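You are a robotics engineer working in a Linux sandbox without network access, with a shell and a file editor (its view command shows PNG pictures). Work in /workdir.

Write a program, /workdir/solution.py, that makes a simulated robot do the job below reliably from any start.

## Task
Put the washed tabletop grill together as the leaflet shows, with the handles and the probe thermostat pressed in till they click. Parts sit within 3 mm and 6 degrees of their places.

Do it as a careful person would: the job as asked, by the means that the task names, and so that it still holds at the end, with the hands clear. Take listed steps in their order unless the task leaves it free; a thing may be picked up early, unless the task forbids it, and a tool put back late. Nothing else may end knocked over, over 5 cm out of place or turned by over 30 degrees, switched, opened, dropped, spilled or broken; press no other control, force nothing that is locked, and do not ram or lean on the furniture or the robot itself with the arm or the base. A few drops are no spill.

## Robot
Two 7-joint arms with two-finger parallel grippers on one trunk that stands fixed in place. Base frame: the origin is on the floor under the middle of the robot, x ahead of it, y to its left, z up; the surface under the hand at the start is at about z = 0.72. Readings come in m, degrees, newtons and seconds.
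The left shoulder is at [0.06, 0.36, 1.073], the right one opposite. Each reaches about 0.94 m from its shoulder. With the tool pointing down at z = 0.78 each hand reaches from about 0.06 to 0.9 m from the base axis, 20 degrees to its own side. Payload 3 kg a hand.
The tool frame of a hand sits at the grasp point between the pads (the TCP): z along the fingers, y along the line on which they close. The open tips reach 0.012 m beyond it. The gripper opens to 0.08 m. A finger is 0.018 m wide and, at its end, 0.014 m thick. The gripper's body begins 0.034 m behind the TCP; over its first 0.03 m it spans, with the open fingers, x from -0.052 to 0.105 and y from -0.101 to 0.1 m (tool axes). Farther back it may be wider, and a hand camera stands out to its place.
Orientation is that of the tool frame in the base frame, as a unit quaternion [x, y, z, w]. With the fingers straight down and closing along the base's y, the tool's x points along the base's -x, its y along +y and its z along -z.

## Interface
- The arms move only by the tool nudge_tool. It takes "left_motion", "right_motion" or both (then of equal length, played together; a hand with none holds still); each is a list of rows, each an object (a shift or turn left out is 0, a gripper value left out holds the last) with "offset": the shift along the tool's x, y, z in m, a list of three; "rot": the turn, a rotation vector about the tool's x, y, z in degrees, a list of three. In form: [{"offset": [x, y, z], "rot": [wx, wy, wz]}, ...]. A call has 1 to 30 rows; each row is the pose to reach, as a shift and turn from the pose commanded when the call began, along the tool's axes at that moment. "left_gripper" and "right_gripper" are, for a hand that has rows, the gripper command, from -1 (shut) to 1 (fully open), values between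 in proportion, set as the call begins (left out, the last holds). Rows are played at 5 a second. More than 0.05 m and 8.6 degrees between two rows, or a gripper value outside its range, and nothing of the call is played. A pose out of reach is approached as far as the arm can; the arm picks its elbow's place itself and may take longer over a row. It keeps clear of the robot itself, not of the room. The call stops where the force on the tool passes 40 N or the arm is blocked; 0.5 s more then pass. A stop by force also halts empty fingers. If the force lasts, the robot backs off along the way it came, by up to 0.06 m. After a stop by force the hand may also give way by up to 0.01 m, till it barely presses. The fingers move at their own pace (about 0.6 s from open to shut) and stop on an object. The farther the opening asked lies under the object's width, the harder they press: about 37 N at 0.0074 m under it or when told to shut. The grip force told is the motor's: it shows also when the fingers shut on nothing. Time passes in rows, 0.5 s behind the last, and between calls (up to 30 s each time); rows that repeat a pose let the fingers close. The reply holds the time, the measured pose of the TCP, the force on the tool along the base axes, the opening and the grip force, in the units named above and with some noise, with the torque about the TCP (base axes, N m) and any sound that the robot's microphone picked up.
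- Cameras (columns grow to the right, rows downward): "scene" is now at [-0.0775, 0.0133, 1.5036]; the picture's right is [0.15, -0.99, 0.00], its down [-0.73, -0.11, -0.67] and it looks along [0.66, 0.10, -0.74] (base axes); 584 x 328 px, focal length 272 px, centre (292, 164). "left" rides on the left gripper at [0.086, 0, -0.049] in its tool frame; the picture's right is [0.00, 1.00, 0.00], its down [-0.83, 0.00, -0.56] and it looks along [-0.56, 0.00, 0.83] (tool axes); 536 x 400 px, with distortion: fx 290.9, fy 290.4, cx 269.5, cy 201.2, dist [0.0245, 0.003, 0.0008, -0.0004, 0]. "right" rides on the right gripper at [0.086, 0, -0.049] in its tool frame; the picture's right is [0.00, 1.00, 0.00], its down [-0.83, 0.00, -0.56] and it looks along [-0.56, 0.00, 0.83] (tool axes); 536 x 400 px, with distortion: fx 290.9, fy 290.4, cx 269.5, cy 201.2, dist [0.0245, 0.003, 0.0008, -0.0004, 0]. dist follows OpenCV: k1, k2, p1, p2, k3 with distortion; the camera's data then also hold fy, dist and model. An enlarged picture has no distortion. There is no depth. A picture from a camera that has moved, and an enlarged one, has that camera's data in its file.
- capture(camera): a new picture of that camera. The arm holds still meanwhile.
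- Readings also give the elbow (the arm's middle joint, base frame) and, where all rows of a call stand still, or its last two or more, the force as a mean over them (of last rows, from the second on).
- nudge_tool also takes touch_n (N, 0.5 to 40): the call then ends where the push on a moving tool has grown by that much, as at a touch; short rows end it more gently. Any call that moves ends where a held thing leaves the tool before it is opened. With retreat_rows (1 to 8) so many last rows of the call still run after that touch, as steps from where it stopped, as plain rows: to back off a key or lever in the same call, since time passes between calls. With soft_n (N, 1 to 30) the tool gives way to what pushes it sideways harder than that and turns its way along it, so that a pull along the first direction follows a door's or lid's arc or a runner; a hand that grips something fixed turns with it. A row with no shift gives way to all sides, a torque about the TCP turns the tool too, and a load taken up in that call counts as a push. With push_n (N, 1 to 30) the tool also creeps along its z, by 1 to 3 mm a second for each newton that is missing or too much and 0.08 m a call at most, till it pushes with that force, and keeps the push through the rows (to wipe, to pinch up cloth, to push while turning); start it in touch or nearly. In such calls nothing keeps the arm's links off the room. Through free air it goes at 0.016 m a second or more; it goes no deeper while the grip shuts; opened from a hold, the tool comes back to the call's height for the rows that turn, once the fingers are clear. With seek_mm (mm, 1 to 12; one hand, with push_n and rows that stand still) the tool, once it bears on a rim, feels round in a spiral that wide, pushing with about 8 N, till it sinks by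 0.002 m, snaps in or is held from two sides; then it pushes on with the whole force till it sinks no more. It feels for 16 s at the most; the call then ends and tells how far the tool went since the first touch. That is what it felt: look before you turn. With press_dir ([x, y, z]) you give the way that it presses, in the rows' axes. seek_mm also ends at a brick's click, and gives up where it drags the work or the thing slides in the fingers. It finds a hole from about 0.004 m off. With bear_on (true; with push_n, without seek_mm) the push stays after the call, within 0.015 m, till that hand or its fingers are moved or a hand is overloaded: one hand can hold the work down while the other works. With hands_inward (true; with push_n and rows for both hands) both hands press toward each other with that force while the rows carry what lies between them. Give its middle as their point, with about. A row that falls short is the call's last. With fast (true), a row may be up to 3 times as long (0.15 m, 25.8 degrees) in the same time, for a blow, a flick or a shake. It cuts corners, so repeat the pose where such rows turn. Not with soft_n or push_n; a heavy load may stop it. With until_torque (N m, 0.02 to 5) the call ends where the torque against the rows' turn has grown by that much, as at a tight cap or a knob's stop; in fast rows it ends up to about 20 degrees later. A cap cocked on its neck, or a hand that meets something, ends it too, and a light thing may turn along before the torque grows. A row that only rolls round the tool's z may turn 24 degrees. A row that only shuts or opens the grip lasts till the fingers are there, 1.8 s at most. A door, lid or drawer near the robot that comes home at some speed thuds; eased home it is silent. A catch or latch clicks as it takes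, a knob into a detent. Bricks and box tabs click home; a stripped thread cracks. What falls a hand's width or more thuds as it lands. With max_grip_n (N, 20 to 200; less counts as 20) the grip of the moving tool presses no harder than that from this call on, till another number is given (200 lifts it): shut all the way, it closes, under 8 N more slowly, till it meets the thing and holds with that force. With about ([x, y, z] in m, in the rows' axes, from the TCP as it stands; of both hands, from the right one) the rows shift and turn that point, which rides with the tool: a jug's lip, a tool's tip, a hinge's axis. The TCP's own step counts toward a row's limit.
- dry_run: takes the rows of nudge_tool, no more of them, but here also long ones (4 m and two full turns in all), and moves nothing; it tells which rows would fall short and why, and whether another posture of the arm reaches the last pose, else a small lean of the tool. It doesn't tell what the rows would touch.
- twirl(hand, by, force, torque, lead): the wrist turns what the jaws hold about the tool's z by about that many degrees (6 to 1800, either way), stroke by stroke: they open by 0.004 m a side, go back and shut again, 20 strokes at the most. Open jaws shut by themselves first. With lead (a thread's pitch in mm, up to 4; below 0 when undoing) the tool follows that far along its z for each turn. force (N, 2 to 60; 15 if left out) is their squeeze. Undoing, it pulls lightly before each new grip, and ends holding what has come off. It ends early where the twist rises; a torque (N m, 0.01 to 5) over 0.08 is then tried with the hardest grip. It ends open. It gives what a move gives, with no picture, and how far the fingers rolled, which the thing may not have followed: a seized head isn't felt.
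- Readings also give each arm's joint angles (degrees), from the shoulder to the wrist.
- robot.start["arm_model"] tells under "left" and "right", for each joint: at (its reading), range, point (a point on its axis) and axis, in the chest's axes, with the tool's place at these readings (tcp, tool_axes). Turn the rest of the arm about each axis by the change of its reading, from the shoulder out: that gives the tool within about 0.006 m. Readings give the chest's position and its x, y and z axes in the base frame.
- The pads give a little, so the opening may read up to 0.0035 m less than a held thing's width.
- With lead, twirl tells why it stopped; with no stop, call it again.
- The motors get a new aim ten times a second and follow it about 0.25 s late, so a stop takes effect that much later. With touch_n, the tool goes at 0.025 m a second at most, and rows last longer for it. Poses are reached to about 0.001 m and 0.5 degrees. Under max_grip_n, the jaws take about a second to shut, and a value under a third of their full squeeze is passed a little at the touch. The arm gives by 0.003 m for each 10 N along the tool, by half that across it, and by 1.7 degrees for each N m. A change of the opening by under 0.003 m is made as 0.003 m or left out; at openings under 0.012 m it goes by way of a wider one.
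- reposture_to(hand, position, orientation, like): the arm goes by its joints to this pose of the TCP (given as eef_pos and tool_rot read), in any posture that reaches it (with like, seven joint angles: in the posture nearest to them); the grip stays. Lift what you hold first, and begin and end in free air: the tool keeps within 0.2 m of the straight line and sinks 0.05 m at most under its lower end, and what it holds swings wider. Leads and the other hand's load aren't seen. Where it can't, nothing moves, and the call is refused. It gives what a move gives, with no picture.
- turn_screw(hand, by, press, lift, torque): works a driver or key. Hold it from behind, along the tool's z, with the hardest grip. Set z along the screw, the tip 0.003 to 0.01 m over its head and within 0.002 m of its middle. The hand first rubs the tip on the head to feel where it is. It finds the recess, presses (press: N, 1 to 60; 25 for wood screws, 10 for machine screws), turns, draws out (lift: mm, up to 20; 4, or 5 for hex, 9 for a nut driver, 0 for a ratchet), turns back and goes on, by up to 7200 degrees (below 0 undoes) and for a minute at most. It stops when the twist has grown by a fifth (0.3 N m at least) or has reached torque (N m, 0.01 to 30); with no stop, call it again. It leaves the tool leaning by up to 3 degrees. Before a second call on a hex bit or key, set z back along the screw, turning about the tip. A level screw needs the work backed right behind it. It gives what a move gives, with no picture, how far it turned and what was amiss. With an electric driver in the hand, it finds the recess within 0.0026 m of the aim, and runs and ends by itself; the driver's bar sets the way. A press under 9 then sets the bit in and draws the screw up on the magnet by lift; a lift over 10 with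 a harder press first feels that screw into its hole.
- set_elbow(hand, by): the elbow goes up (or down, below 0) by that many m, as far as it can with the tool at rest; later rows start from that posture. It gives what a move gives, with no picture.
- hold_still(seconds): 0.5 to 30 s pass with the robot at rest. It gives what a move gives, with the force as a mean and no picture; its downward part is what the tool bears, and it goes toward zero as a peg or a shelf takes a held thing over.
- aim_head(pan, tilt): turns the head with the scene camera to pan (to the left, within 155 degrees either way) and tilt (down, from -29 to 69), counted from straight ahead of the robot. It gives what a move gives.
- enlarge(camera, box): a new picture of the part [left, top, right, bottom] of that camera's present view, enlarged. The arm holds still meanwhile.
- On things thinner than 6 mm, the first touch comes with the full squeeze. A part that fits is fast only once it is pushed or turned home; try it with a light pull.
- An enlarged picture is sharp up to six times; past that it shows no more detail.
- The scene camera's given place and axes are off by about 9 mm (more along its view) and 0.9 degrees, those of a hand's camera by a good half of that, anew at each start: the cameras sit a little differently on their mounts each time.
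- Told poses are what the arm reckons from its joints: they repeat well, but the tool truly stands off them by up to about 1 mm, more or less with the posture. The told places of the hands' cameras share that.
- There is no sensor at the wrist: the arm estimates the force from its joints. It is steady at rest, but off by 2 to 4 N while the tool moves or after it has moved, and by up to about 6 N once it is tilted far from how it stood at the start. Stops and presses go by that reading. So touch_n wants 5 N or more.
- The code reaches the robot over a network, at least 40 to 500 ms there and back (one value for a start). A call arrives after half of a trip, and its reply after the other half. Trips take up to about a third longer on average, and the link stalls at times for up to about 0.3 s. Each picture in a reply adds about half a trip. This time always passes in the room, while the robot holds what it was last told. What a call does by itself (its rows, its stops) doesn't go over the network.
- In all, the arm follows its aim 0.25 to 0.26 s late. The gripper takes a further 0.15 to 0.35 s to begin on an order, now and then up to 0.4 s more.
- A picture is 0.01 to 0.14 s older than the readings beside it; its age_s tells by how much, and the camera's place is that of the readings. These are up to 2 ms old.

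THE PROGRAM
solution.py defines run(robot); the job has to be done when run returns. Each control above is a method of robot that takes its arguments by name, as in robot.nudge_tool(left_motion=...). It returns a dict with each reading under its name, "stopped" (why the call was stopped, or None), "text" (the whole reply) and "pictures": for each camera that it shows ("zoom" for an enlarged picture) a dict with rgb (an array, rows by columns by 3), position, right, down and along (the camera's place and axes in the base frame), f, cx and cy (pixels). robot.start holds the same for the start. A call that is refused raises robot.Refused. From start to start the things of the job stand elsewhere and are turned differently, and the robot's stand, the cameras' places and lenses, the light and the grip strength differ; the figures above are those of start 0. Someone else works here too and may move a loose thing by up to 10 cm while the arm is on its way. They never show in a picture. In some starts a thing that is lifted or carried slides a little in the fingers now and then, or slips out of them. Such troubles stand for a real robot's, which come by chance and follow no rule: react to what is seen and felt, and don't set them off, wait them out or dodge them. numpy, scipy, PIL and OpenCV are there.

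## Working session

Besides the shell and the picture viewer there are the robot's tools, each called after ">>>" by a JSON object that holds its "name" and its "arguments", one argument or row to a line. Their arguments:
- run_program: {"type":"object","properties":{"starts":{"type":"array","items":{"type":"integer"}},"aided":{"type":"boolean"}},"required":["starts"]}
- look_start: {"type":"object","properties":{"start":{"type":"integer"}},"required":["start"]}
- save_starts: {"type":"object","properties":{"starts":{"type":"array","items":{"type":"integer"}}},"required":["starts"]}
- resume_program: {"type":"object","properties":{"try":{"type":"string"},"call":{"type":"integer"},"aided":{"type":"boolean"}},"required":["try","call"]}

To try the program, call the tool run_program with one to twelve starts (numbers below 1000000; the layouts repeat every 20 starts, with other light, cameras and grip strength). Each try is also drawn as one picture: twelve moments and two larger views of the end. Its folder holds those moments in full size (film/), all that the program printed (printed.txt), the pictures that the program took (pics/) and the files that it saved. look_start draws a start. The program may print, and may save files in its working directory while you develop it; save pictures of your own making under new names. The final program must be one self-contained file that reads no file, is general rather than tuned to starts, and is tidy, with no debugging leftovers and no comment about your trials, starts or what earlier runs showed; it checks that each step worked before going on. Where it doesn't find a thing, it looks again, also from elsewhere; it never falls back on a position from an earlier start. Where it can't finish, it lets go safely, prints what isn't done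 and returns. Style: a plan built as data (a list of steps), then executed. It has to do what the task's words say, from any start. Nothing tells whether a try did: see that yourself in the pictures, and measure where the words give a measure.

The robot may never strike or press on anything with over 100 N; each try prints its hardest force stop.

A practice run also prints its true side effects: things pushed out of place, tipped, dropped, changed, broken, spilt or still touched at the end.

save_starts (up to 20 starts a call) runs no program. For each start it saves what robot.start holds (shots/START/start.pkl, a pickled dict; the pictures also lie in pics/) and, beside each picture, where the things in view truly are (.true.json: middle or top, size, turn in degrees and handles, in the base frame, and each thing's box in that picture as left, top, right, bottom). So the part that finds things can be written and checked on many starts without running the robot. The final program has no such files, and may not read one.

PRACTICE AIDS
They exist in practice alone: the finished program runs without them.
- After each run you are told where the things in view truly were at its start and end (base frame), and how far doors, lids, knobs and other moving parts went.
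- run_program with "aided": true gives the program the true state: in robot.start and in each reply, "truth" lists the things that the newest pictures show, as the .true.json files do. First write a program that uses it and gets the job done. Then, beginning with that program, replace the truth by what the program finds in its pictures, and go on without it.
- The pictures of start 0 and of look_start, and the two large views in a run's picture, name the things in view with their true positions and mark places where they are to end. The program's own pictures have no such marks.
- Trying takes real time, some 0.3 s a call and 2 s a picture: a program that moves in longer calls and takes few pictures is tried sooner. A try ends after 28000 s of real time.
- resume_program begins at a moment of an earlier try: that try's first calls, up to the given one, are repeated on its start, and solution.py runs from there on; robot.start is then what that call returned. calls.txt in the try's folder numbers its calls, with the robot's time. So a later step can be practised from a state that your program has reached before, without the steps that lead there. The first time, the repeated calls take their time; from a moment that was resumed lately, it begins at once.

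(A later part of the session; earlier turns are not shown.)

View /workdir/tmp/m.png

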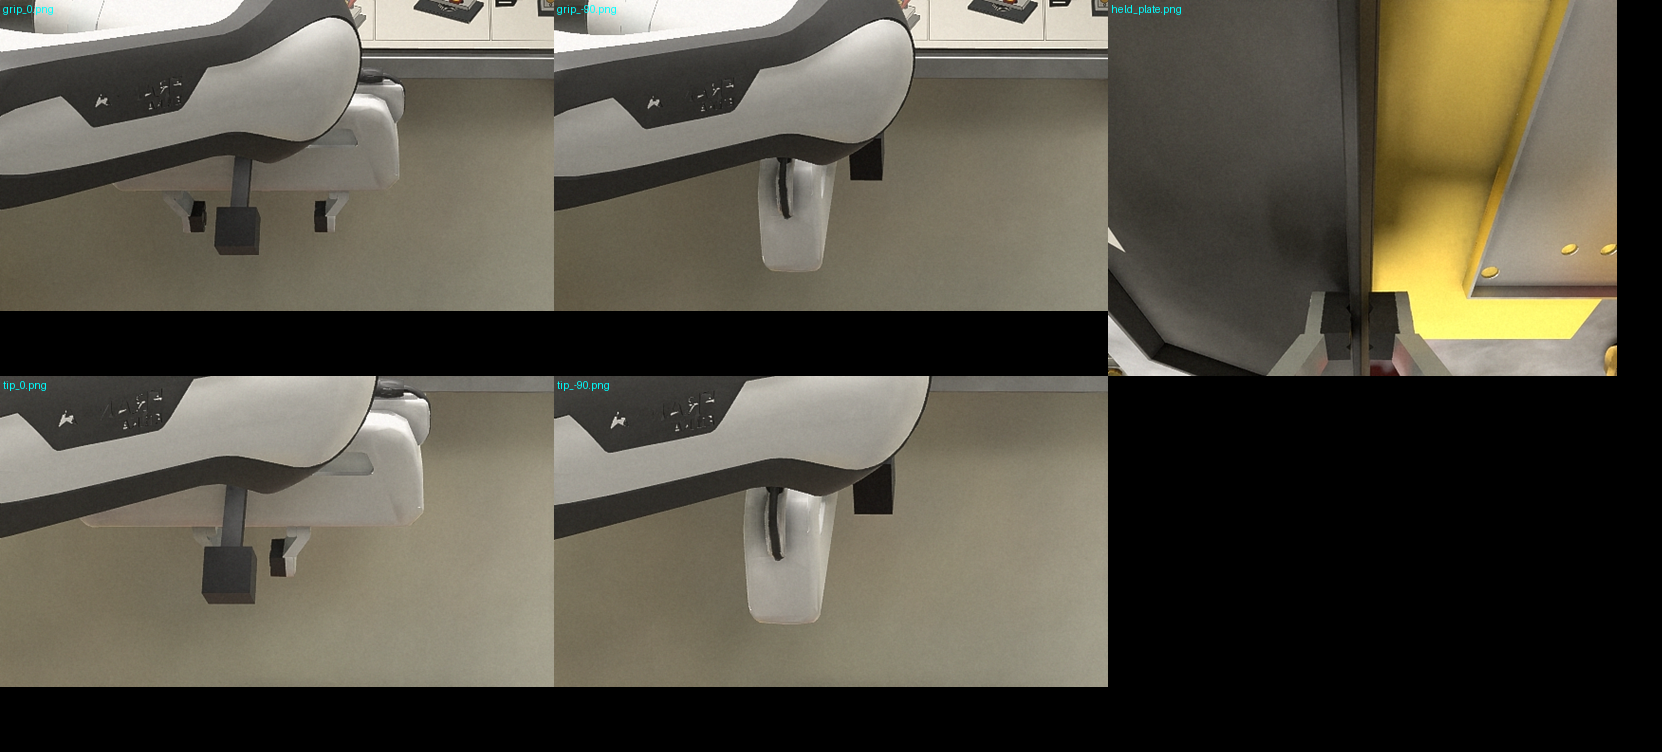

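```bash
cd /workdir; ls; ls src exp runs; cat src/a_head.py src/b_shape.py src/c_parts.py
```

```text
dev.py
exp
mk
mont.py
pics
py
rect.py
runs
shots
solution.py
src
start0
tmp
exp:
base0.py
cal.py
e1.py
e2.py
e3.py
e4.py
m_h.py
m_p.py
t.py
util.py

runs:
002_start1
003_start0
004_start0
005_start0
006_start5
007_start5

src:
a_head.py
b_shape.py
c_parts.py
d_vision.py
e_arm.py
"""Assembles the tabletop grill shown on the leaflet.

Every part is known by its shape. The hand cameras find it on the table, measure it in the fingers and measure the
place where it belongs; the steps of the leaflet are the list PLAN at the end of this file.
Lengths are in metres and angles in degrees, except that shapes and their places are given in millimetres.
"""
import itertools
from dataclasses import dataclass, field

import cv2
import numpy as np
from scipy.ndimage import gaussian_filter1d
from scipy.spatial.transform import Rotation

MM = 0.001
X, Y, Z = np.eye(3)


class Trouble(Exception):
    """A step did not go as planned."""


# ---------------------------------------------------------------------------------------------------------- poses

def turn(x=0.0, y=0.0, z=0.0):
    """The pose of a pure turn, given as a rotation vector in degrees."""
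    pose = np.eye(4)
    pose[:3, :3] = cv2.Rodrigues(np.radians([float(x), float(y), float(z)]))[0]
    return pose


def shift(x=0.0, y=0.0, z=0.0):
    pose = np.eye(4)
    pose[:3, 3] = x, y, z
    return pose


def mm(x=0.0, y=0.0, z=0.0):
    return shift(x * MM, y * MM, z * MM)


def inv(pose):
    out = np.eye(4)
    out[:3, :3] = pose[:3, :3].T
    out[:3, 3] = -pose[:3, :3].T @ pose[:3, 3]
    return out


def apply(pose, points):
    return np.asarray(points) @ pose[:3, :3].T + pose[:3, 3]


def unit(v):
    return v / np.maximum(np.linalg.norm(v, axis=-1, keepdims=True), 1e-12)


def as_pose(step):
    """The pose for six numbers: a shift and a rotation vector in radians."""
    return shift(*step[:3]) @ turn(*np.degrees(step[3:6]))


def as_step(pose):
    return np.r_[pose[:3, 3], Rotation.from_matrix(pose[:3, :3]).as_rotvec()]


def apart(a, b):
    """The distance and the angle between two poses."""
    step = as_step(inv(a) @ b)
    return np.linalg.norm(step[:3]), np.degrees(np.linalg.norm(step[3:]))


def heading(pose):
    return np.degrees(np.arctan2(pose[1, 0], pose[0, 0]))


def lean(pose):
    return np.degrees(np.arccos(np.clip(abs(pose[2, 2]), 0, 1)))


def spread(x, y, z, roll, pitch, yaw):
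    """How far a pose may be off, from millimetres and degrees."""
    return np.r_[np.array([x, y, z]) * MM, np.radians([roll, pitch, yaw])]


# --------------------------------------------------------------------------------------------------------- shapes

class Shape:
    """A rigid thing as points along its edges, and convex solids that hide what lies behind them.

    An edge with a radius stands for a round rod or a rounded corner, of which only the outline shows. An edge may
    have a side that is known to be the brighter one.
    """
    SIDES = 10

    def __init__(self, spacing=2.5):
        self.spacing = spacing
        self.edges = []
        self.planes = np.zeros((0, self.SIDES, 4))
        self.corners = []

    def add(self, points, tangents, radius=0.0, faces=((0, 0, 0), (0, 0, 0)), bright=(0, 0, 0), glare=0, mark=0):
        rows = np.zeros((len(points), 18))
        rows[:, 0:3], rows[:, 3:6], rows[:, 6] = points * MM, tangents, radius * MM
        rows[:, 7:13], rows[:, 13:16], rows[:, 16], rows[:, 17] = np.ravel(faces), bright, glare, mark
        self.edges = np.vstack([self.edges, rows]) if len(self.edges) else rows

    def line(self, a, b, **look):
        a, b = np.array(a, float), np.array(b, float)
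        length = np.linalg.norm(b - a)
        count = max(int(length / self.spacing + 0.37), min(3, int(length + 0.37)), 1)
        self.add(a + np.outer((np.arange(count) + 0.5) / count, b - a), unit(b - a), **look)

    def loop(self, corners, inside=0, **look):
        """A closed flat outline; inside is 1 where it encloses something brighter and -1 for something darker."""
        corners = np.array(corners, float)
        for a, b in zip(corners, np.roll(corners, -1, 0)):
            inward, along = corners.mean(0) - a, unit(b - a)
            self.line(a, b, bright=inside * unit(inward - along * (inward @ along)), **look)

    def rectangle(self, xs, ys, z, **look):
        self.loop([(xs[0], ys[0], z), (xs[1], ys[0], z), (xs[1], ys[1], z), (xs[0], ys[1], z)], **look)

    def circle(self, centre, size, axis=Z, inside=0, **look):
        u = unit(np.cross(axis, Y))
        v = np.cross(axis, u)
        count = max(12, int(np.pi * size / self.spacing + 0.37))
        angle = np.arange(count)[:, None] * 2 * np.pi / count
        outward = np.cos(angle) * u + np.sin(angle) * v
        self.add(np.array(centre) + outward * size / 2, np.cross(axis, outward), bright=-inside * outward, **look)

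    def prism(self, outline, depth):
        """A solid: a flat convex outline swept along the vector depth."""
        outline, depth = np.array(outline, float) * MM, np.array(depth, float) * MM
        corners = np.vstack([outline, outline + depth])
        normals = unit(np.vstack([np.cross(np.roll(outline, -1, 0) - outline, depth), -depth, depth]))
        anchors = np.vstack([outline, outline[0], outline[0] + depth])
        normals *= np.sign(np.sum(normals * (anchors - corners.mean(0)), 1, keepdims=True))
        planes = np.c_[normals, np.sum(normals * anchors, 1)]
        self.planes = np.concatenate([self.planes, planes[np.arange(self.SIDES) % len(planes)][None]])
        self.corners.append(corners)

    def block(self, xs, ys, zs):
        self.prism([(xs[0], ys[0], zs[0]), (xs[1], ys[0], zs[0]), (xs[1], ys[1], zs[0]), (xs[0], ys[1], zs[0])],
                   (0, 0, zs[1] - zs[0]))

    def rod(self, a, b, size, **look):
        a, b = np.array(a, float), np.array(b, float)
        along = unit(b - a)
        u = unit(np.cross(along, X if abs(along[0]) < 0.9 else Y))
        angle = np.arange(8)[:, None] * np.pi / 4
        self.prism(a + size / 2 * (np.cos(angle) * u + np.sin(angle) * np.cross(along, u)), b - a)
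        self.line(a, b, radius=size / 2, **look)

    def box(self, xs, ys, zs, rounding=0.0, **look):
        """A solid box with its twelve edges."""
        self.block(*[(low + 0.3 * rounding, high - 0.3 * rounding) for low, high in (xs, ys, zs)])
        inner = np.array([xs, ys, zs], float) + (rounding, -rounding)
        for axis, i, j in itertools.product(range(3), range(2), range(2)):
            u, v = (axis + 1) % 3, (axis + 2) % 3
            ends = np.zeros((2, 3))
            ends[:, axis], ends[:, u], ends[:, v] = inner[axis], inner[u, i], inner[v, j]
            faces = np.eye(3)[u] * (2 * i - 1), np.eye(3)[v] * (2 * j - 1)
            self.line(*ends, radius=rounding, faces=faces, **look)

    def outline(self, eye):
        """The edges as they face an eye in the shape's frame: points, tangents, brighter sides and marks."""
        e = self.edges
        sharp = e[e[:, 6] == 0]
        parts = [np.c_[sharp[:, 0:6], sharp[:, 13:16], sharp[:, 17]]]
        e = e[e[:, 6] > 0]
        ray = eye - e[:, 0:3]
        ray -= e[:, 3:6] * np.sum(ray * e[:, 3:6], 1, keepdims=True)
        sine = np.minimum(e[:, 6:7] / np.maximum(np.linalg.norm(ray, axis=1, keepdims=True), 1e-9), 1)
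        for side in (1, -1):
            outward = side * np.cross(e[:, 3:6], unit(ray)) * np.sqrt(1 - sine ** 2) + unit(ray) * sine
            shows = (np.sum(outward * e[:, 7:10], 1) >= 0) & (np.sum(outward * e[:, 10:13], 1) >= 0)
            rows = np.c_[e[:, 0:3] + outward * e[:, 6:7], e[:, 3:6], -outward * e[:, 16:17], e[:, 17]]
            parts.append(rows[shows])
        rows = np.vstack(parts)
        return rows[:, 0:3], rows[:, 3:6], rows[:, 6:9], rows[:, 9]

    def hides(self, eye, points, margin):
        """Which of the points, given in the shape's frame, are hidden from the eye by the solids grown by margin."""
        if not len(self.planes) or not len(points):
            return np.zeros(len(points), bool)
        normals = self.planes[..., :3]
        room = (self.planes[..., 3] + margin - normals @ eye)[..., None]
        rate = normals @ (points - eye).T
        rate[np.abs(rate) < 1e-12] = 1e-12
        at = room / rate
        enters = np.where(rate < 0, at, 0).max(1)
        leaves = np.where(rate > 0, at, 1).min(1)
        return (enters < leaves).any(0)

    def depth(self, points):
        """How deep each point, given in the shape's frame, lies in the solids; below zero outside of them."""
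        return (self.planes[..., 3:] - self.planes[..., :3] @ points.T).min(1).max(0)


def housing_shape():
    s = Shape(3)
    s.rectangle((-78, 78), (-118, 118), 62)
    s.rectangle((-78, 78), (-118, 118), 38.2)
    s.rectangle((84.85, 93.15), (-121.5, 121.5), 62, inside=-1)
    s.rectangle((-97, -81), (-16, 16), 62, inside=-1)
    s.loop([(-100, -39, 9.4), (-100, 39, 9.4), (-100, 39, 34.1), (-100, -39, 34.1)])
    s.block((-80, 80), (-120, 120), (4, 38))
    for side in (1, -1):
        s.line((-93, 140 * side, 62), (93, 140 * side, 62))
        s.line((100 * side, -133, 62), (100 * side, 133, 62))
        s.block((-96, 96), sorted((118 * side, 140 * side)), (4, 62))
        s.block(sorted((78 * side, 100 * side)), (-136, 136), (4, 62))
        s.rectangle((-66.5, 76.5), (124.85 * side, 133.15 * side), 62, inside=-1)
        s.block((-48, 48), sorted((140 * side, 164 * side)), (38, 50))
        s.line((-48, 164 * side, 50), (48, 164 * side, 50))
        s.rod((12 * side, -74, 38), (12 * side, -74, 50), 6)
        s.circle((12 * side, -74, 53), 3.2)
        for end in (1, -1):
            s.line((48 * end, 140 * side, 50), (48 * end, 164 * side, 50))
            s.circle((34 * end, 153 * side, 50), 8.5, inside=-1)
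            s.rod((55 * end, 95 * side, 38), (55 * end, 95 * side, 52), 8)
            s.circle((55 * end, 95 * side, 55), 4.8)
    return s
```

```bash
cd /workdir; cat src/d_vision.py src/e_arm.py
```

```text
# --------------------------------------------------------------------------------------------------------- vision

class View:
    """A picture without distortion. Its camera's told pose is mended by the shared array mount."""

    def __init__(self, picture, mount=None, blockers=()):
        self.rgb = np.ascontiguousarray(picture["rgb"])
        self.smooth = cv2.GaussianBlur(self.rgb.astype(np.float32), (0, 0), 0.7)
        self.focal = picture["f"]
        self.centre = np.array([picture["cx"], picture["cy"]]) - 0.5
        self.size = np.array(self.rgb.shape[1::-1])
        u, _, v = np.linalg.svd(np.c_[picture["right"], picture["down"], picture["along"]])
        self.told = shift(*picture["position"])
        self.told[:3, :3] = u @ v
        self.mount = np.eye(4) if mount is None else mount
        self.blockers = list(blockers)
        grain = cv2.Sobel(self.smooth, cv2.CV_32F, 1, 0, scale=1 / 8)
        self.grain = max(float(np.percentile(np.linalg.norm(grain[::3, ::3], axis=2), 30)), 0.3)

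    @property
    def pose(self):
        return self.told @ self.mount

    def project(self, points):
        local = apply(inv(self.pose), points)
        return self.focal * local[..., :2] / np.maximum(local[..., 2:], 1e-3) + self.centre

    def shows(self, points, border=4, others=()):
        """Which points lie in the picture and are hidden by nothing that is known."""
        pixels = self.project(points)
        seen = np.all((pixels > border) & (pixels < self.size - 1 - border), -1)
        for shape, pose in self.blockers + list(others):
            back = inv(pose)
            seen[seen] = ~shape.hides(apply(back, self.pose[:3, 3]), apply(back, points[seen]), 0.4 * MM)
        return seen

    def sample(self, pixels, image=None):
        pixels = pixels.astype(np.float32)
        image = self.smooth if image is None else image
        return cv2.remap(image, pixels[..., 0], pixels[..., 1], cv2.INTER_LINEAR, borderMode=cv2.BORDER_REPLICATE)

    def colours(self, points):
        return self.sample(self.project(np.reshape(points, (1, -1, 3))))[0]

    def ground(self, pixels, height):
        """Where the rays through the pixels meet a level plane."""
        pixels = np.atleast_2d(pixels)
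        rays = np.c_[(pixels - self.centre) / self.focal, np.ones(len(pixels))] @ self.pose[:3, :3].T
        return self.pose[:3, 3] + rays * ((height - self.pose[2, 3]) / np.minimum(rays[:, 2:], -0.05))


class Edges:
    """The edges of a shape that a view should show, and the picture's contrast across each of them."""
    STEP = 0.5

    def __init__(self, view, shape, pose, reach, others=()):
        to_camera = inv(view.pose) @ pose
        eye = inv(to_camera)[:3, 3]
        points, tangents, bright, marks = shape.outline(eye)
        seen = np.linalg.norm(np.cross(unit(points - eye), tangents), axis=1) > 0.25
        seen[seen] = view.shows(apply(pose, points[seen]), others=others)
        seen[seen] = ~shape.hides(eye, points[seen], -0.12 * MM)
        self.index, self.count = np.flatnonzero(seen), int(seen.sum())
        points, tangents, bright, self.marks = points[seen], tangents[seen], bright[seen], marks[seen]
        self.pixels = view.project(apply(pose, points))
        along = unit(view.project(apply(pose, points + tangents * 1e-4)) - self.pixels)
        self.normals = along[:, ::-1] * (-1, 1)
        local = apply(to_camera, points)
        pull = np.c_[self.normals, -np.sum(self.normals * local[:, :2], 1) / local[:, 2]] * view.focal / local[:, 2:]
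        self.by_camera = -np.c_[pull, np.cross(local, pull)]
        pull = pull @ to_camera[:3, :3]
        self.by_pose = np.c_[pull, np.cross(points, pull)]
        self.polarity = np.sign(np.round(np.sum(pull * bright, 1), 6))
        self.floor = 1.2 * view.grain + 0.8
        self.offsets = np.arange(-int(reach / self.STEP) - 1, int(reach / self.STEP) + 2) * self.STEP
        self.contrast = np.zeros((self.count, len(self.offsets)))
        if self.count:
            across = np.r_[self.offsets - self.STEP, self.offsets[-2:] + self.STEP]
            line = self.pixels[:, None] + across[:, None] * self.normals[:, None]
            colour = sum(view.sample(line + k * along[:, None]) for k in (-1.5, 0, 1.5)) / 3
            change = (colour[:, 2:] - colour[:, :-2]) / (2 * self.STEP)
            self.contrast = np.linalg.norm(change, axis=2)
            self.contrast[change.sum(2) * self.polarity[:, None] < 0] = 0

    def response(self):
        return self.contrast ** 2 / (self.contrast ** 2 + (2.5 * self.floor) ** 2)

    def nearest(self, width):
        """For each edge point the offset of the best edge near it, in pixels, and how clear that edge is."""
        c = self.contrast
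        peaks = (c[:, 1:-1] >= c[:, :-2]) & (c[:, 1:-1] > c[:, 2:]) & (c[:, 1:-1] > self.floor)
        merit = peaks * np.sqrt(c[:, 1:-1]) * np.exp(-0.5 * (self.offsets[1:-1] / width) ** 2)
        rows, best = np.arange(self.count), merit.argmax(1) + 1
        left, top, right = (c[rows, best + k] for k in (-1, 0, 1))
        part = np.clip(0.5 * (left - right) / np.minimum(left - 2 * top + right, -1e-6), -0.5, 0.5)
        return self.offsets[best] + part * self.STEP, peaks.any(1) * self.response()[rows, best]

    def weigh(self, width):
        """Offsets, and weights for them that fade where an edge lies farther off than width."""
        offsets, clear = self.nearest(width)
        return offsets, clear / (1 + (2 * offsets / width) ** 2) ** 2


@dataclass
class Fit:
    pose: np.ndarray
    score: float
    count: int
    marked: float
    doubt: np.ndarray


def coarse_fit(shape, pose, views, doubt, others):
    """The pose within the doubt at which the edges meet the most contrast."""
    rng = np.random.default_rng(0)
    probes = [Edges(view, shape, pose, 0, others) for view in views]
    reaches = [min(2.5 * np.percentile(np.linalg.norm(e.by_pose * doubt, axis=1), 90) + 3, 70) if e.count else 0
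               for e in probes]
    if max(reaches) < 5:
        return pose
    found = [Edges(view, shape, pose, max(reaches), others) for view in views]
    response = np.vstack([e.response() for e in found])
    slopes = np.vstack([e.by_pose for e in found]) * doubt / Edges.STEP
    keep = np.linspace(0, len(response) - 1, min(len(response), 400)).astype(int)
    response, slopes = response[keep], slopes[keep]
    response -= gaussian_filter1d(response, 12, axis=1, mode="nearest") * 0.7
    middle, rows = response.shape[1] // 2, np.arange(len(response))
    steps = np.vstack([np.zeros(6), rng.normal(size=(3000, 6)) * 1.1])
    for blur, scatter in zip(np.geomspace(max(max(reaches) / 8, 1.2), 1.2, 5), np.geomspace(0.4, 0.04, 5)):
        blurred = gaussian_filter1d(response, blur, axis=1, mode="nearest")
        at = np.clip(np.rint(steps @ slopes.T).astype(int) + middle, 0, 2 * middle)
        merit = blurred[rows, at].mean(1) * (1 - 0.004 * np.sum(steps ** 2, 1))
        best = steps[np.argsort(-merit)[:25]]
        steps = np.vstack([best, np.repeat(best, 40, 0) + rng.normal(size=(1000, 6)) * scatter])
    return pose @ as_pose(best[0] * doubt)


def fit(shape, pose, views, doubt, others=()):
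    """Fits a shape's edges to the views, beginning at a pose that may be off by the doubt along its own axes."""
    start = pose
    pose = coarse_fit(shape, pose, views, doubt, others)
    for width in (3.0, 2.0, 1.5, 1.2, 1.0, 1.0):
        matrix = np.diag(1 / doubt ** 2)
        vector = -as_step(inv(start) @ pose) / doubt ** 2
        hits, marks = [], []
        for view in views:
            edges = Edges(view, shape, pose, 2 * width + 0.5, others)
            offsets, weights = edges.weigh(width)
            matrix += edges.by_pose.T @ (edges.by_pose * weights[:, None])
            vector += edges.by_pose.T @ (weights * offsets)
            hits.append(edges.nearest(width)[1] * np.exp(-(offsets / 1.3) ** 4))
            marks.append(edges.marks > 0)
        pose = pose @ as_pose(np.linalg.solve(matrix, vector))
    hits, marks = np.concatenate(hits), np.concatenate(marks)
    return Fit(pose, hits.sum() / max(len(hits), 10), len(hits), hits[marks].sum() / max(marks.sum(), 5),
               np.sqrt(np.diag(np.linalg.inv(matrix))))


def search(view, shape, pose, level, radius, yaws, keep=4, grid=1.0):
    """Candidates for a shape's pose, found by sliding its edges at one level over the picture laid flat.

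    The shape is turned about the upright by each of the yaws and moved within the radius. level is the range of
    heights, in millimetres above the shape's origin, whose edges are used; grid is the step in millimetres.
    """
    standing = pose.copy()
    standing[:3, 3] = 0
    eye = apply(inv(standing), Z)
    points, tangents, bright, _ = shape.outline(eye)
    used = ~shape.hides(eye, points, -0.12 * MM)
    points, tangents, bright = (apply(standing, v[used]) for v in (points, tangents, bright))
    used = np.flatnonzero((points[:, 2] >= level[0] * MM) & (points[:, 2] <= level[1] * MM) & (abs(tangents[:, 2]) < 0.6))
    used = used[np.linspace(0, len(used) - 1, min(len(used), 130)).astype(int)]
    points, tangents, bright = points[used], tangents[used], bright[used]
    polar = np.linalg.norm(bright[:, :2], axis=1) > 0.3
    facing = np.where(polar, np.arctan2(bright[:, 1], bright[:, 0]), np.arctan2(tangents[:, 0], -tangents[:, 1]))

    step = grid * MM
    inner, margin = int(radius / step), int(np.linalg.norm(points[:, :2], axis=1).max() / step) + 2
    axis = np.arange(-inner - margin, inner + margin + 1) * step
    plane = np.stack([*np.meshgrid(axis, axis), np.full((len(axis),) * 2, points[:, 2].mean())], -1) + pose[:3, 3]
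    pixels = view.project(plane)
    inside = np.all((pixels > 2) & (pixels < view.size - 3), -1)
    fine = step * view.focal / np.linalg.norm(view.pose[:3, 3] - pose[:3, 3])
    flat = view.sample(pixels, cv2.GaussianBlur(view.smooth, (0, 0), max(0.45 * fine, 0.3)))
    dx, dy = (cv2.Sobel(flat, cv2.CV_32F, k, 1 - k, scale=1 / 8) for k in (1, 0))
    power = np.sum(dx * dx + dy * dy, 2) + (2.0 + 1.5 * view.grain) ** 2
    double = np.sum(dx * dx - dy * dy, 2) / power, np.sum(2 * dx * dy, 2) / power
    maps = {}
    for sector in range(24):
        angle = sector * np.pi / 12
        edge = np.maximum(double[0] * np.cos(2 * angle) + double[1] * np.sin(2 * angle), 0) * inside
        rising = dx.sum(2) * np.cos(angle) + dy.sum(2) * np.sin(angle) > 0
        for known, field_ in ((False, edge), (True, edge * rising)):
            field_ = field_.astype(np.float32)
            maps[known, sector] = cv2.GaussianBlur(field_, (0, 0), 0.8) - 0.7 * cv2.GaussianBlur(field_, (0, 0), 4)

    size = 2 * inner + 1
    best, best_yaw = np.full((size, size), -1, np.float32), np.zeros((size, size))
    for yaw in yaws:
        offsets = np.rint(apply(turn(z=yaw), points)[:, :2] / step).astype(int) + margin
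        sectors = np.rint((facing + np.radians(yaw)) * 12 / np.pi).astype(int) % 24
        total = np.zeros((size, size), np.float32)
        for (i, j), known, sector in zip(offsets, polar, sectors):
            total += maps[known, sector][j:j + size, i:i + size]
        best_yaw[total > best] = yaw
        np.maximum(best, total, out=best)
    rows, columns = np.nonzero((best == cv2.dilate(best, np.ones((9, 9)))) & (best > 0))
    order = np.argsort(-best[rows, columns])[:keep]
    return [shift(*pose[:3, 3]) @ shift((i - inner) * step, (j - inner) * step) @ turn(z=best_yaw[j, i]) @ standing
            for j, i in zip(rows[order], columns[order])]


def calibrate(shape, pose, doubt, views, sightings):
    """Finds where a camera truly sits on its hand, and its focal length, from views of one standing shape.

    sightings are the shape's poses as each view alone gives them. The views' shared mount is changed in place.
    Returns the shape's pose, the factor for the focal length and the share of edges that agree.
    """
    mount, start, factor = views[0].mount, pose, 1.0
    told = [view.told for view in views]
    for view, sighting in zip(views, sightings):
        view.told = pose @ inv(sighting) @ view.told
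    count = 13 + 6 * len(views)
    allowed = np.r_[doubt, spread(6, 6, 8, 1, 1, 1), 0.005, np.tile(spread(0.4, 0.4, 0.4, 0.05, 0.05, 0.05), len(views))]
    for width in (3.0, 3.0, 2.0, 2.0, 1.5, 1.2, 1.0, 1.0):
        state = np.concatenate([as_step(inv(start) @ pose), as_step(mount), [factor - 1]]
                               + [as_step(inv(first) @ view.told) for first, view in zip(told, views)])
        matrix, vector, agree = np.diag(allowed ** -2), -state / allowed ** 2, []
        for i, view in enumerate(views):
            edges = Edges(view, shape, pose, 2 * width + 0.5)
            offsets, weights = edges.weigh(width)
            slopes = np.zeros((edges.count, count))
            slopes[:, 0:6], slopes[:, 6:12], slopes[:, 13 + 6 * i:19 + 6 * i] = edges.by_pose, *[edges.by_camera] * 2
            slopes[:, 12] = np.sum((edges.pixels - view.centre) * edges.normals, 1)
            matrix += 4 * slopes.T @ (slopes * weights[:, None])
            vector += 4 * slopes.T @ (weights * offsets)
            agree.append(np.mean(weights > 0.2))
        step = np.linalg.solve(matrix, vector)
        pose, mount[:], factor = pose @ as_pose(step[0:6]), mount @ as_pose(step[6:12]), factor * (1 + step[12])
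        for i, view in enumerate(views):
            view.told = view.told @ as_pose(step[13 + 6 * i:19 + 6 * i])
            view.focal *= 1 + step[12]
    strays = max(apart(first, view.told)[0] for first, view in zip(told, views))
    return pose, factor, min(agree) if strays < 2 * MM else 0.0


# ----------------------------------------------------------------------------------------------------------- arms

DOWN = turn(y=180)
OPEN = 80.0


class Arm:
    """One arm with its hand and camera. Moves are given as poses of the tool in the base frame."""
    ROW_SHIFT, ROW_TURN = 0.045, 8.0

    def __init__(self, robot, name):
        self.robot, self.name = robot, name
        self.side = 1 if name == "left" else -1
        self.reply = robot.start
        model = robot.start["arm_model"][name]
        chest = shift(*robot.start["chest position"])
        chest[:3, :3] = np.array(robot.start["chest axes"]).T
        tool = shift(*model["tcp"])
        tool[:3, :3] = Rotation.from_matrix(np.array(model["tool_axes"]).T).as_matrix()
        self.rest_tool = chest @ tool
        self.rest_angles = np.array(model["at"])
        self.points = apply(chest, model["point"])
        self.axes = unit(np.array(model["axis"])) @ chest[:3, :3].T
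        self.limits = np.array(model["range"])
        self.camera = inv(self.rest_tool) @ View(robot.start["pictures"][name]).told
        picture = robot.start["pictures"][name]
        self.frame = np.array(picture["rgb"].shape[1::-1])
        self.lens = picture["f"], np.array([picture["cx"], picture["cy"]])
        self.mount = np.eye(4)
        self.focal_scale = 1.0
        self.gap = OPEN
        self.load = None

    # kinematics

    def forward(self, angles):
        """The tool's pose, and the points and axes of the joints."""
        moved, points, axes = np.eye(4), np.zeros((7, 3)), np.zeros((7, 3))
        for i, change in enumerate(np.radians(angles - self.rest_angles)):
            points[i], axes[i] = moved[:3, :3] @ self.points[i] + moved[:3, 3], moved[:3, :3] @ self.axes[i]
            joint = np.eye(4)
            joint[:3, :3] = cv2.Rodrigues(self.axes[i] * change)[0]
            joint[:3, 3] = self.points[i] - joint[:3, :3] @ self.points[i]
            moved = moved @ joint
        return moved @ self.rest_tool, points, axes

    def solve(self, pose):
        """The joint angles that reach a pose with the elbow straight up, or None."""
        towards = pose[:3, 3] - 0.2 * pose[:3, 2] - self.points[0]
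        if np.linalg.norm(towards) > 0.83:
            return None
        swing = np.degrees(np.arctan2(towards[1], towards[0])) * self.axes[0, 2]
        angles = np.array([swing, 20.0, 0.0, 110.0, 0.0, 50.0, 0.0])
        reached, _, axes = self.forward(angles)
        rest = Rotation.from_matrix(pose[:3, :3] @ reached[:3, :3].T).as_quat()
        angles[6] = np.degrees(2 * np.arctan2(rest[:3] @ axes[6], rest[3]))
        free = [0, 1, 3, 4, 5, 6]
        for _ in range(30):
            reached, points, axes = self.forward(angles)
            error = np.r_[pose[:3, 3] - reached[:3, 3], cv2.Rodrigues(pose[:3, :3] @ reached[:3, :3].T)[0].ravel()]
            if np.linalg.norm(error) < 2e-4:
                middle = self.limits[6].mean()
                angles[6] = (angles[6] - middle + 180) % 360 - 180 + middle
                return angles
            slopes = np.c_[np.cross(axes, reached[:3, 3] - points), axes].T[:, free]
            step = np.degrees(slopes.T @ np.linalg.solve(slopes @ slopes.T + 1e-5 * np.eye(6), error))
            angles[free] += step * min(1, 30 / np.abs(step).max())
            angles[3] = max(angles[3], 29.0)
        return None

    def strain(self, pose):
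        """How awkward a pose is: near zero where it is easy, infinite where it is not to be used."""
        angles = self.solve(pose)
        if angles is None:
            return np.inf
        room = np.minimum(angles - self.limits[:, 0], self.limits[:, 1] - angles)
        margins = np.array([room.min() - 6, (angles[3] - 38) * 0.8, angles[5] - 12, 75 - abs(angles[4])])
        return np.inf if margins.min() < 0 else float(np.sum((np.maximum(25 - margins, 0) / 12) ** 2))

    # readings

    @property
    def pose(self):
        pose = shift(*self.reply[self.name + "_eef_pos"])
        pose[:3, :3] = Rotation.from_quat(self.reply[self.name + "_tool_rot"]).as_matrix()
        return pose

    @property
    def angles(self):
        return np.array(self.reply[self.name + "_joint angles"])

    @property
    def force(self):
        return np.array(self.reply[self.name + "_wrist_force"])

    @property
    def opening(self):
        return self.reply[self.name + "_finger_gap"] / MM

    # moves

    def rows(self, poses):
        back = inv(self.pose)
        steps = [as_step(back @ pose) for pose in poses]
        return [{"offset": step[:3].tolist(), "rot": np.degrees(step[3:]).tolist()} for step in steps]

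    def play(self, poses, gap=None, **options):
        """Plays one call of rows; returns why it was stopped, if it was."""
        options[self.name + "_motion"] = self.rows(poses)
        if gap is not None:
            options[self.name + "_gripper"] = float(np.clip(2 * gap / OPEN - 1, -1, 1))
            self.gap = gap
        self.reply = self.robot.nudge_tool(**options)
        return self.reply["stopped"]

    def pace(self, path, speed=1.0):
        """Rows along a list of poses, which begin and end gently."""
        path = [self.pose] + list(path)
        steps = [as_step(inv(a) @ b) for a, b in zip(path, path[1:])]
        sizes = [max(np.linalg.norm(s[:3]) / self.ROW_SHIFT, np.degrees(np.linalg.norm(s[3:])) / self.ROW_TURN, 1e-6)
                 for s in steps]
        marks = np.r_[0, np.cumsum(sizes)] / speed
        count = int(np.ceil(marks[-1] + 1))
        strides = np.ones(count)
        strides[[0, -1]] = 0.5
        poses = []
        for at in np.cumsum(strides) / strides.sum() * marks[-1]:
            i = min(np.searchsorted(marks, at, "right") - 1, len(steps) - 1)
            poses.append(path[i] @ as_pose(steps[i] * (at - marks[i]) / (marks[i + 1] - marks[i])))
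        return poses

    def go(self, *path, speed=1.0, gap=None, rest=1, **options):
        """Moves along straight pieces through the poses; returns why it was stopped, if it was."""
        poses = self.pace(path, speed) + [path[-1]] * rest
        while poses:
            count = len(poses) if len(poses) <= 30 and self.short_turn(poses) else 20
            part, poses = poses[:count], poses[count:]
            stopped = self.play(part, gap, **options)
            if stopped:
                return stopped
            distance, angle = apart(self.pose, part[-1])
            if poses and (distance > 0.004 or angle > 0.5):
                if distance > 0.02 or angle > 5:
                    return "fell short"
                poses.insert(0, part[-1])
        return None

    def short_turn(self, poses):
        return max(apart(self.pose, pose)[1] for pose in poses) < 170

    def settle(self, pose, within=0.25 * MM):
        """Takes out what is left between the tool and a pose."""
        for _ in range(3):
            distance, angle = apart(self.pose, pose)
            if distance < within and angle < 0.2:
                break
            self.go(pose, speed=0.3)

    def route(self, pose, height):
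        """A path to a pose by way of a height, on which the wrist turns the way that its joints allow."""
        start, goal = self.solve(self.pose), self.solve(pose)
        if goal is None:
            raise Trouble("a pose is out of the %s arm's reach" % self.name)
        start = self.angles if start is None else start
        a, b = self.pose[:3, 3], pose[:3, 3]
        a, b = np.r_[a[:2], max(a[2], height)], np.r_[b[:2], max(b[2], height)]
        first, last = (inv(self.forward(angles)[0]) @ end for angles, end in ((start, self.pose), (goal, pose)))
        path = []
        for share in np.linspace(0, 1, 9):
            between = self.forward(start + (goal - start) * share)[0]
            between = between @ as_pose(as_step(first) * (1 - share) + as_step(last) * share)
            between[:3, 3] = a + (b - a) * share
            path.append(between)
        return path + [pose]

    def raise_elbow(self):
        """Brings the elbow back up if it has swung to a side."""
        angles = self.solve(self.pose)
        if angles is None:
            return
        if np.linalg.norm(self.forward(angles)[1][3] - self.forward(self.angles)[1][3]) > 0.06:
            self.reply = self.robot.set_elbow(hand=self.name, by=0.2)

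    # pictures

    def eye(self, pose):
        return pose @ self.camera @ self.mount

    def viewpoint(self, target, bearing, slant, distance, roll=0.0):
        """The tool pose from which the camera looks at a target, along a bearing and a slant from straight down."""
        eye = shift(*target) @ turn(z=bearing) @ turn(y=-slant) @ turn(z=90) @ turn(x=180) @ turn(z=roll)
        return eye @ shift(z=-distance) @ inv(self.camera @ self.mount)

    def picture(self, points=None, most=4.0):
        """An enlarged picture that takes in the points, or the camera's whole view."""
        low, high = np.zeros(2), self.frame.astype(float)
        if points is not None:
            local = apply(inv(self.eye(self.pose)), points)
            pixels = np.clip(self.lens[0] * local[:, :2] / np.maximum(local[:, 2:], 0.02) + self.lens[1], low, high)
            size = self.frame * np.clip(np.max((np.ptp(pixels, axis=0) + 16) / self.frame), 1 / most, 1)
            low = np.clip((pixels.min(0) + pixels.max(0) - size) / 2, 0, self.frame - size)
            high = low + size
        box = [int(round(v)) for v in (*low, *high)]
        view = View(self.robot.enlarge(camera=self.name, box=box)["pictures"]["zoom"], self.mount)
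        view.focal *= self.focal_scale
        view.tool = view.told @ inv(self.camera)
        return view
```

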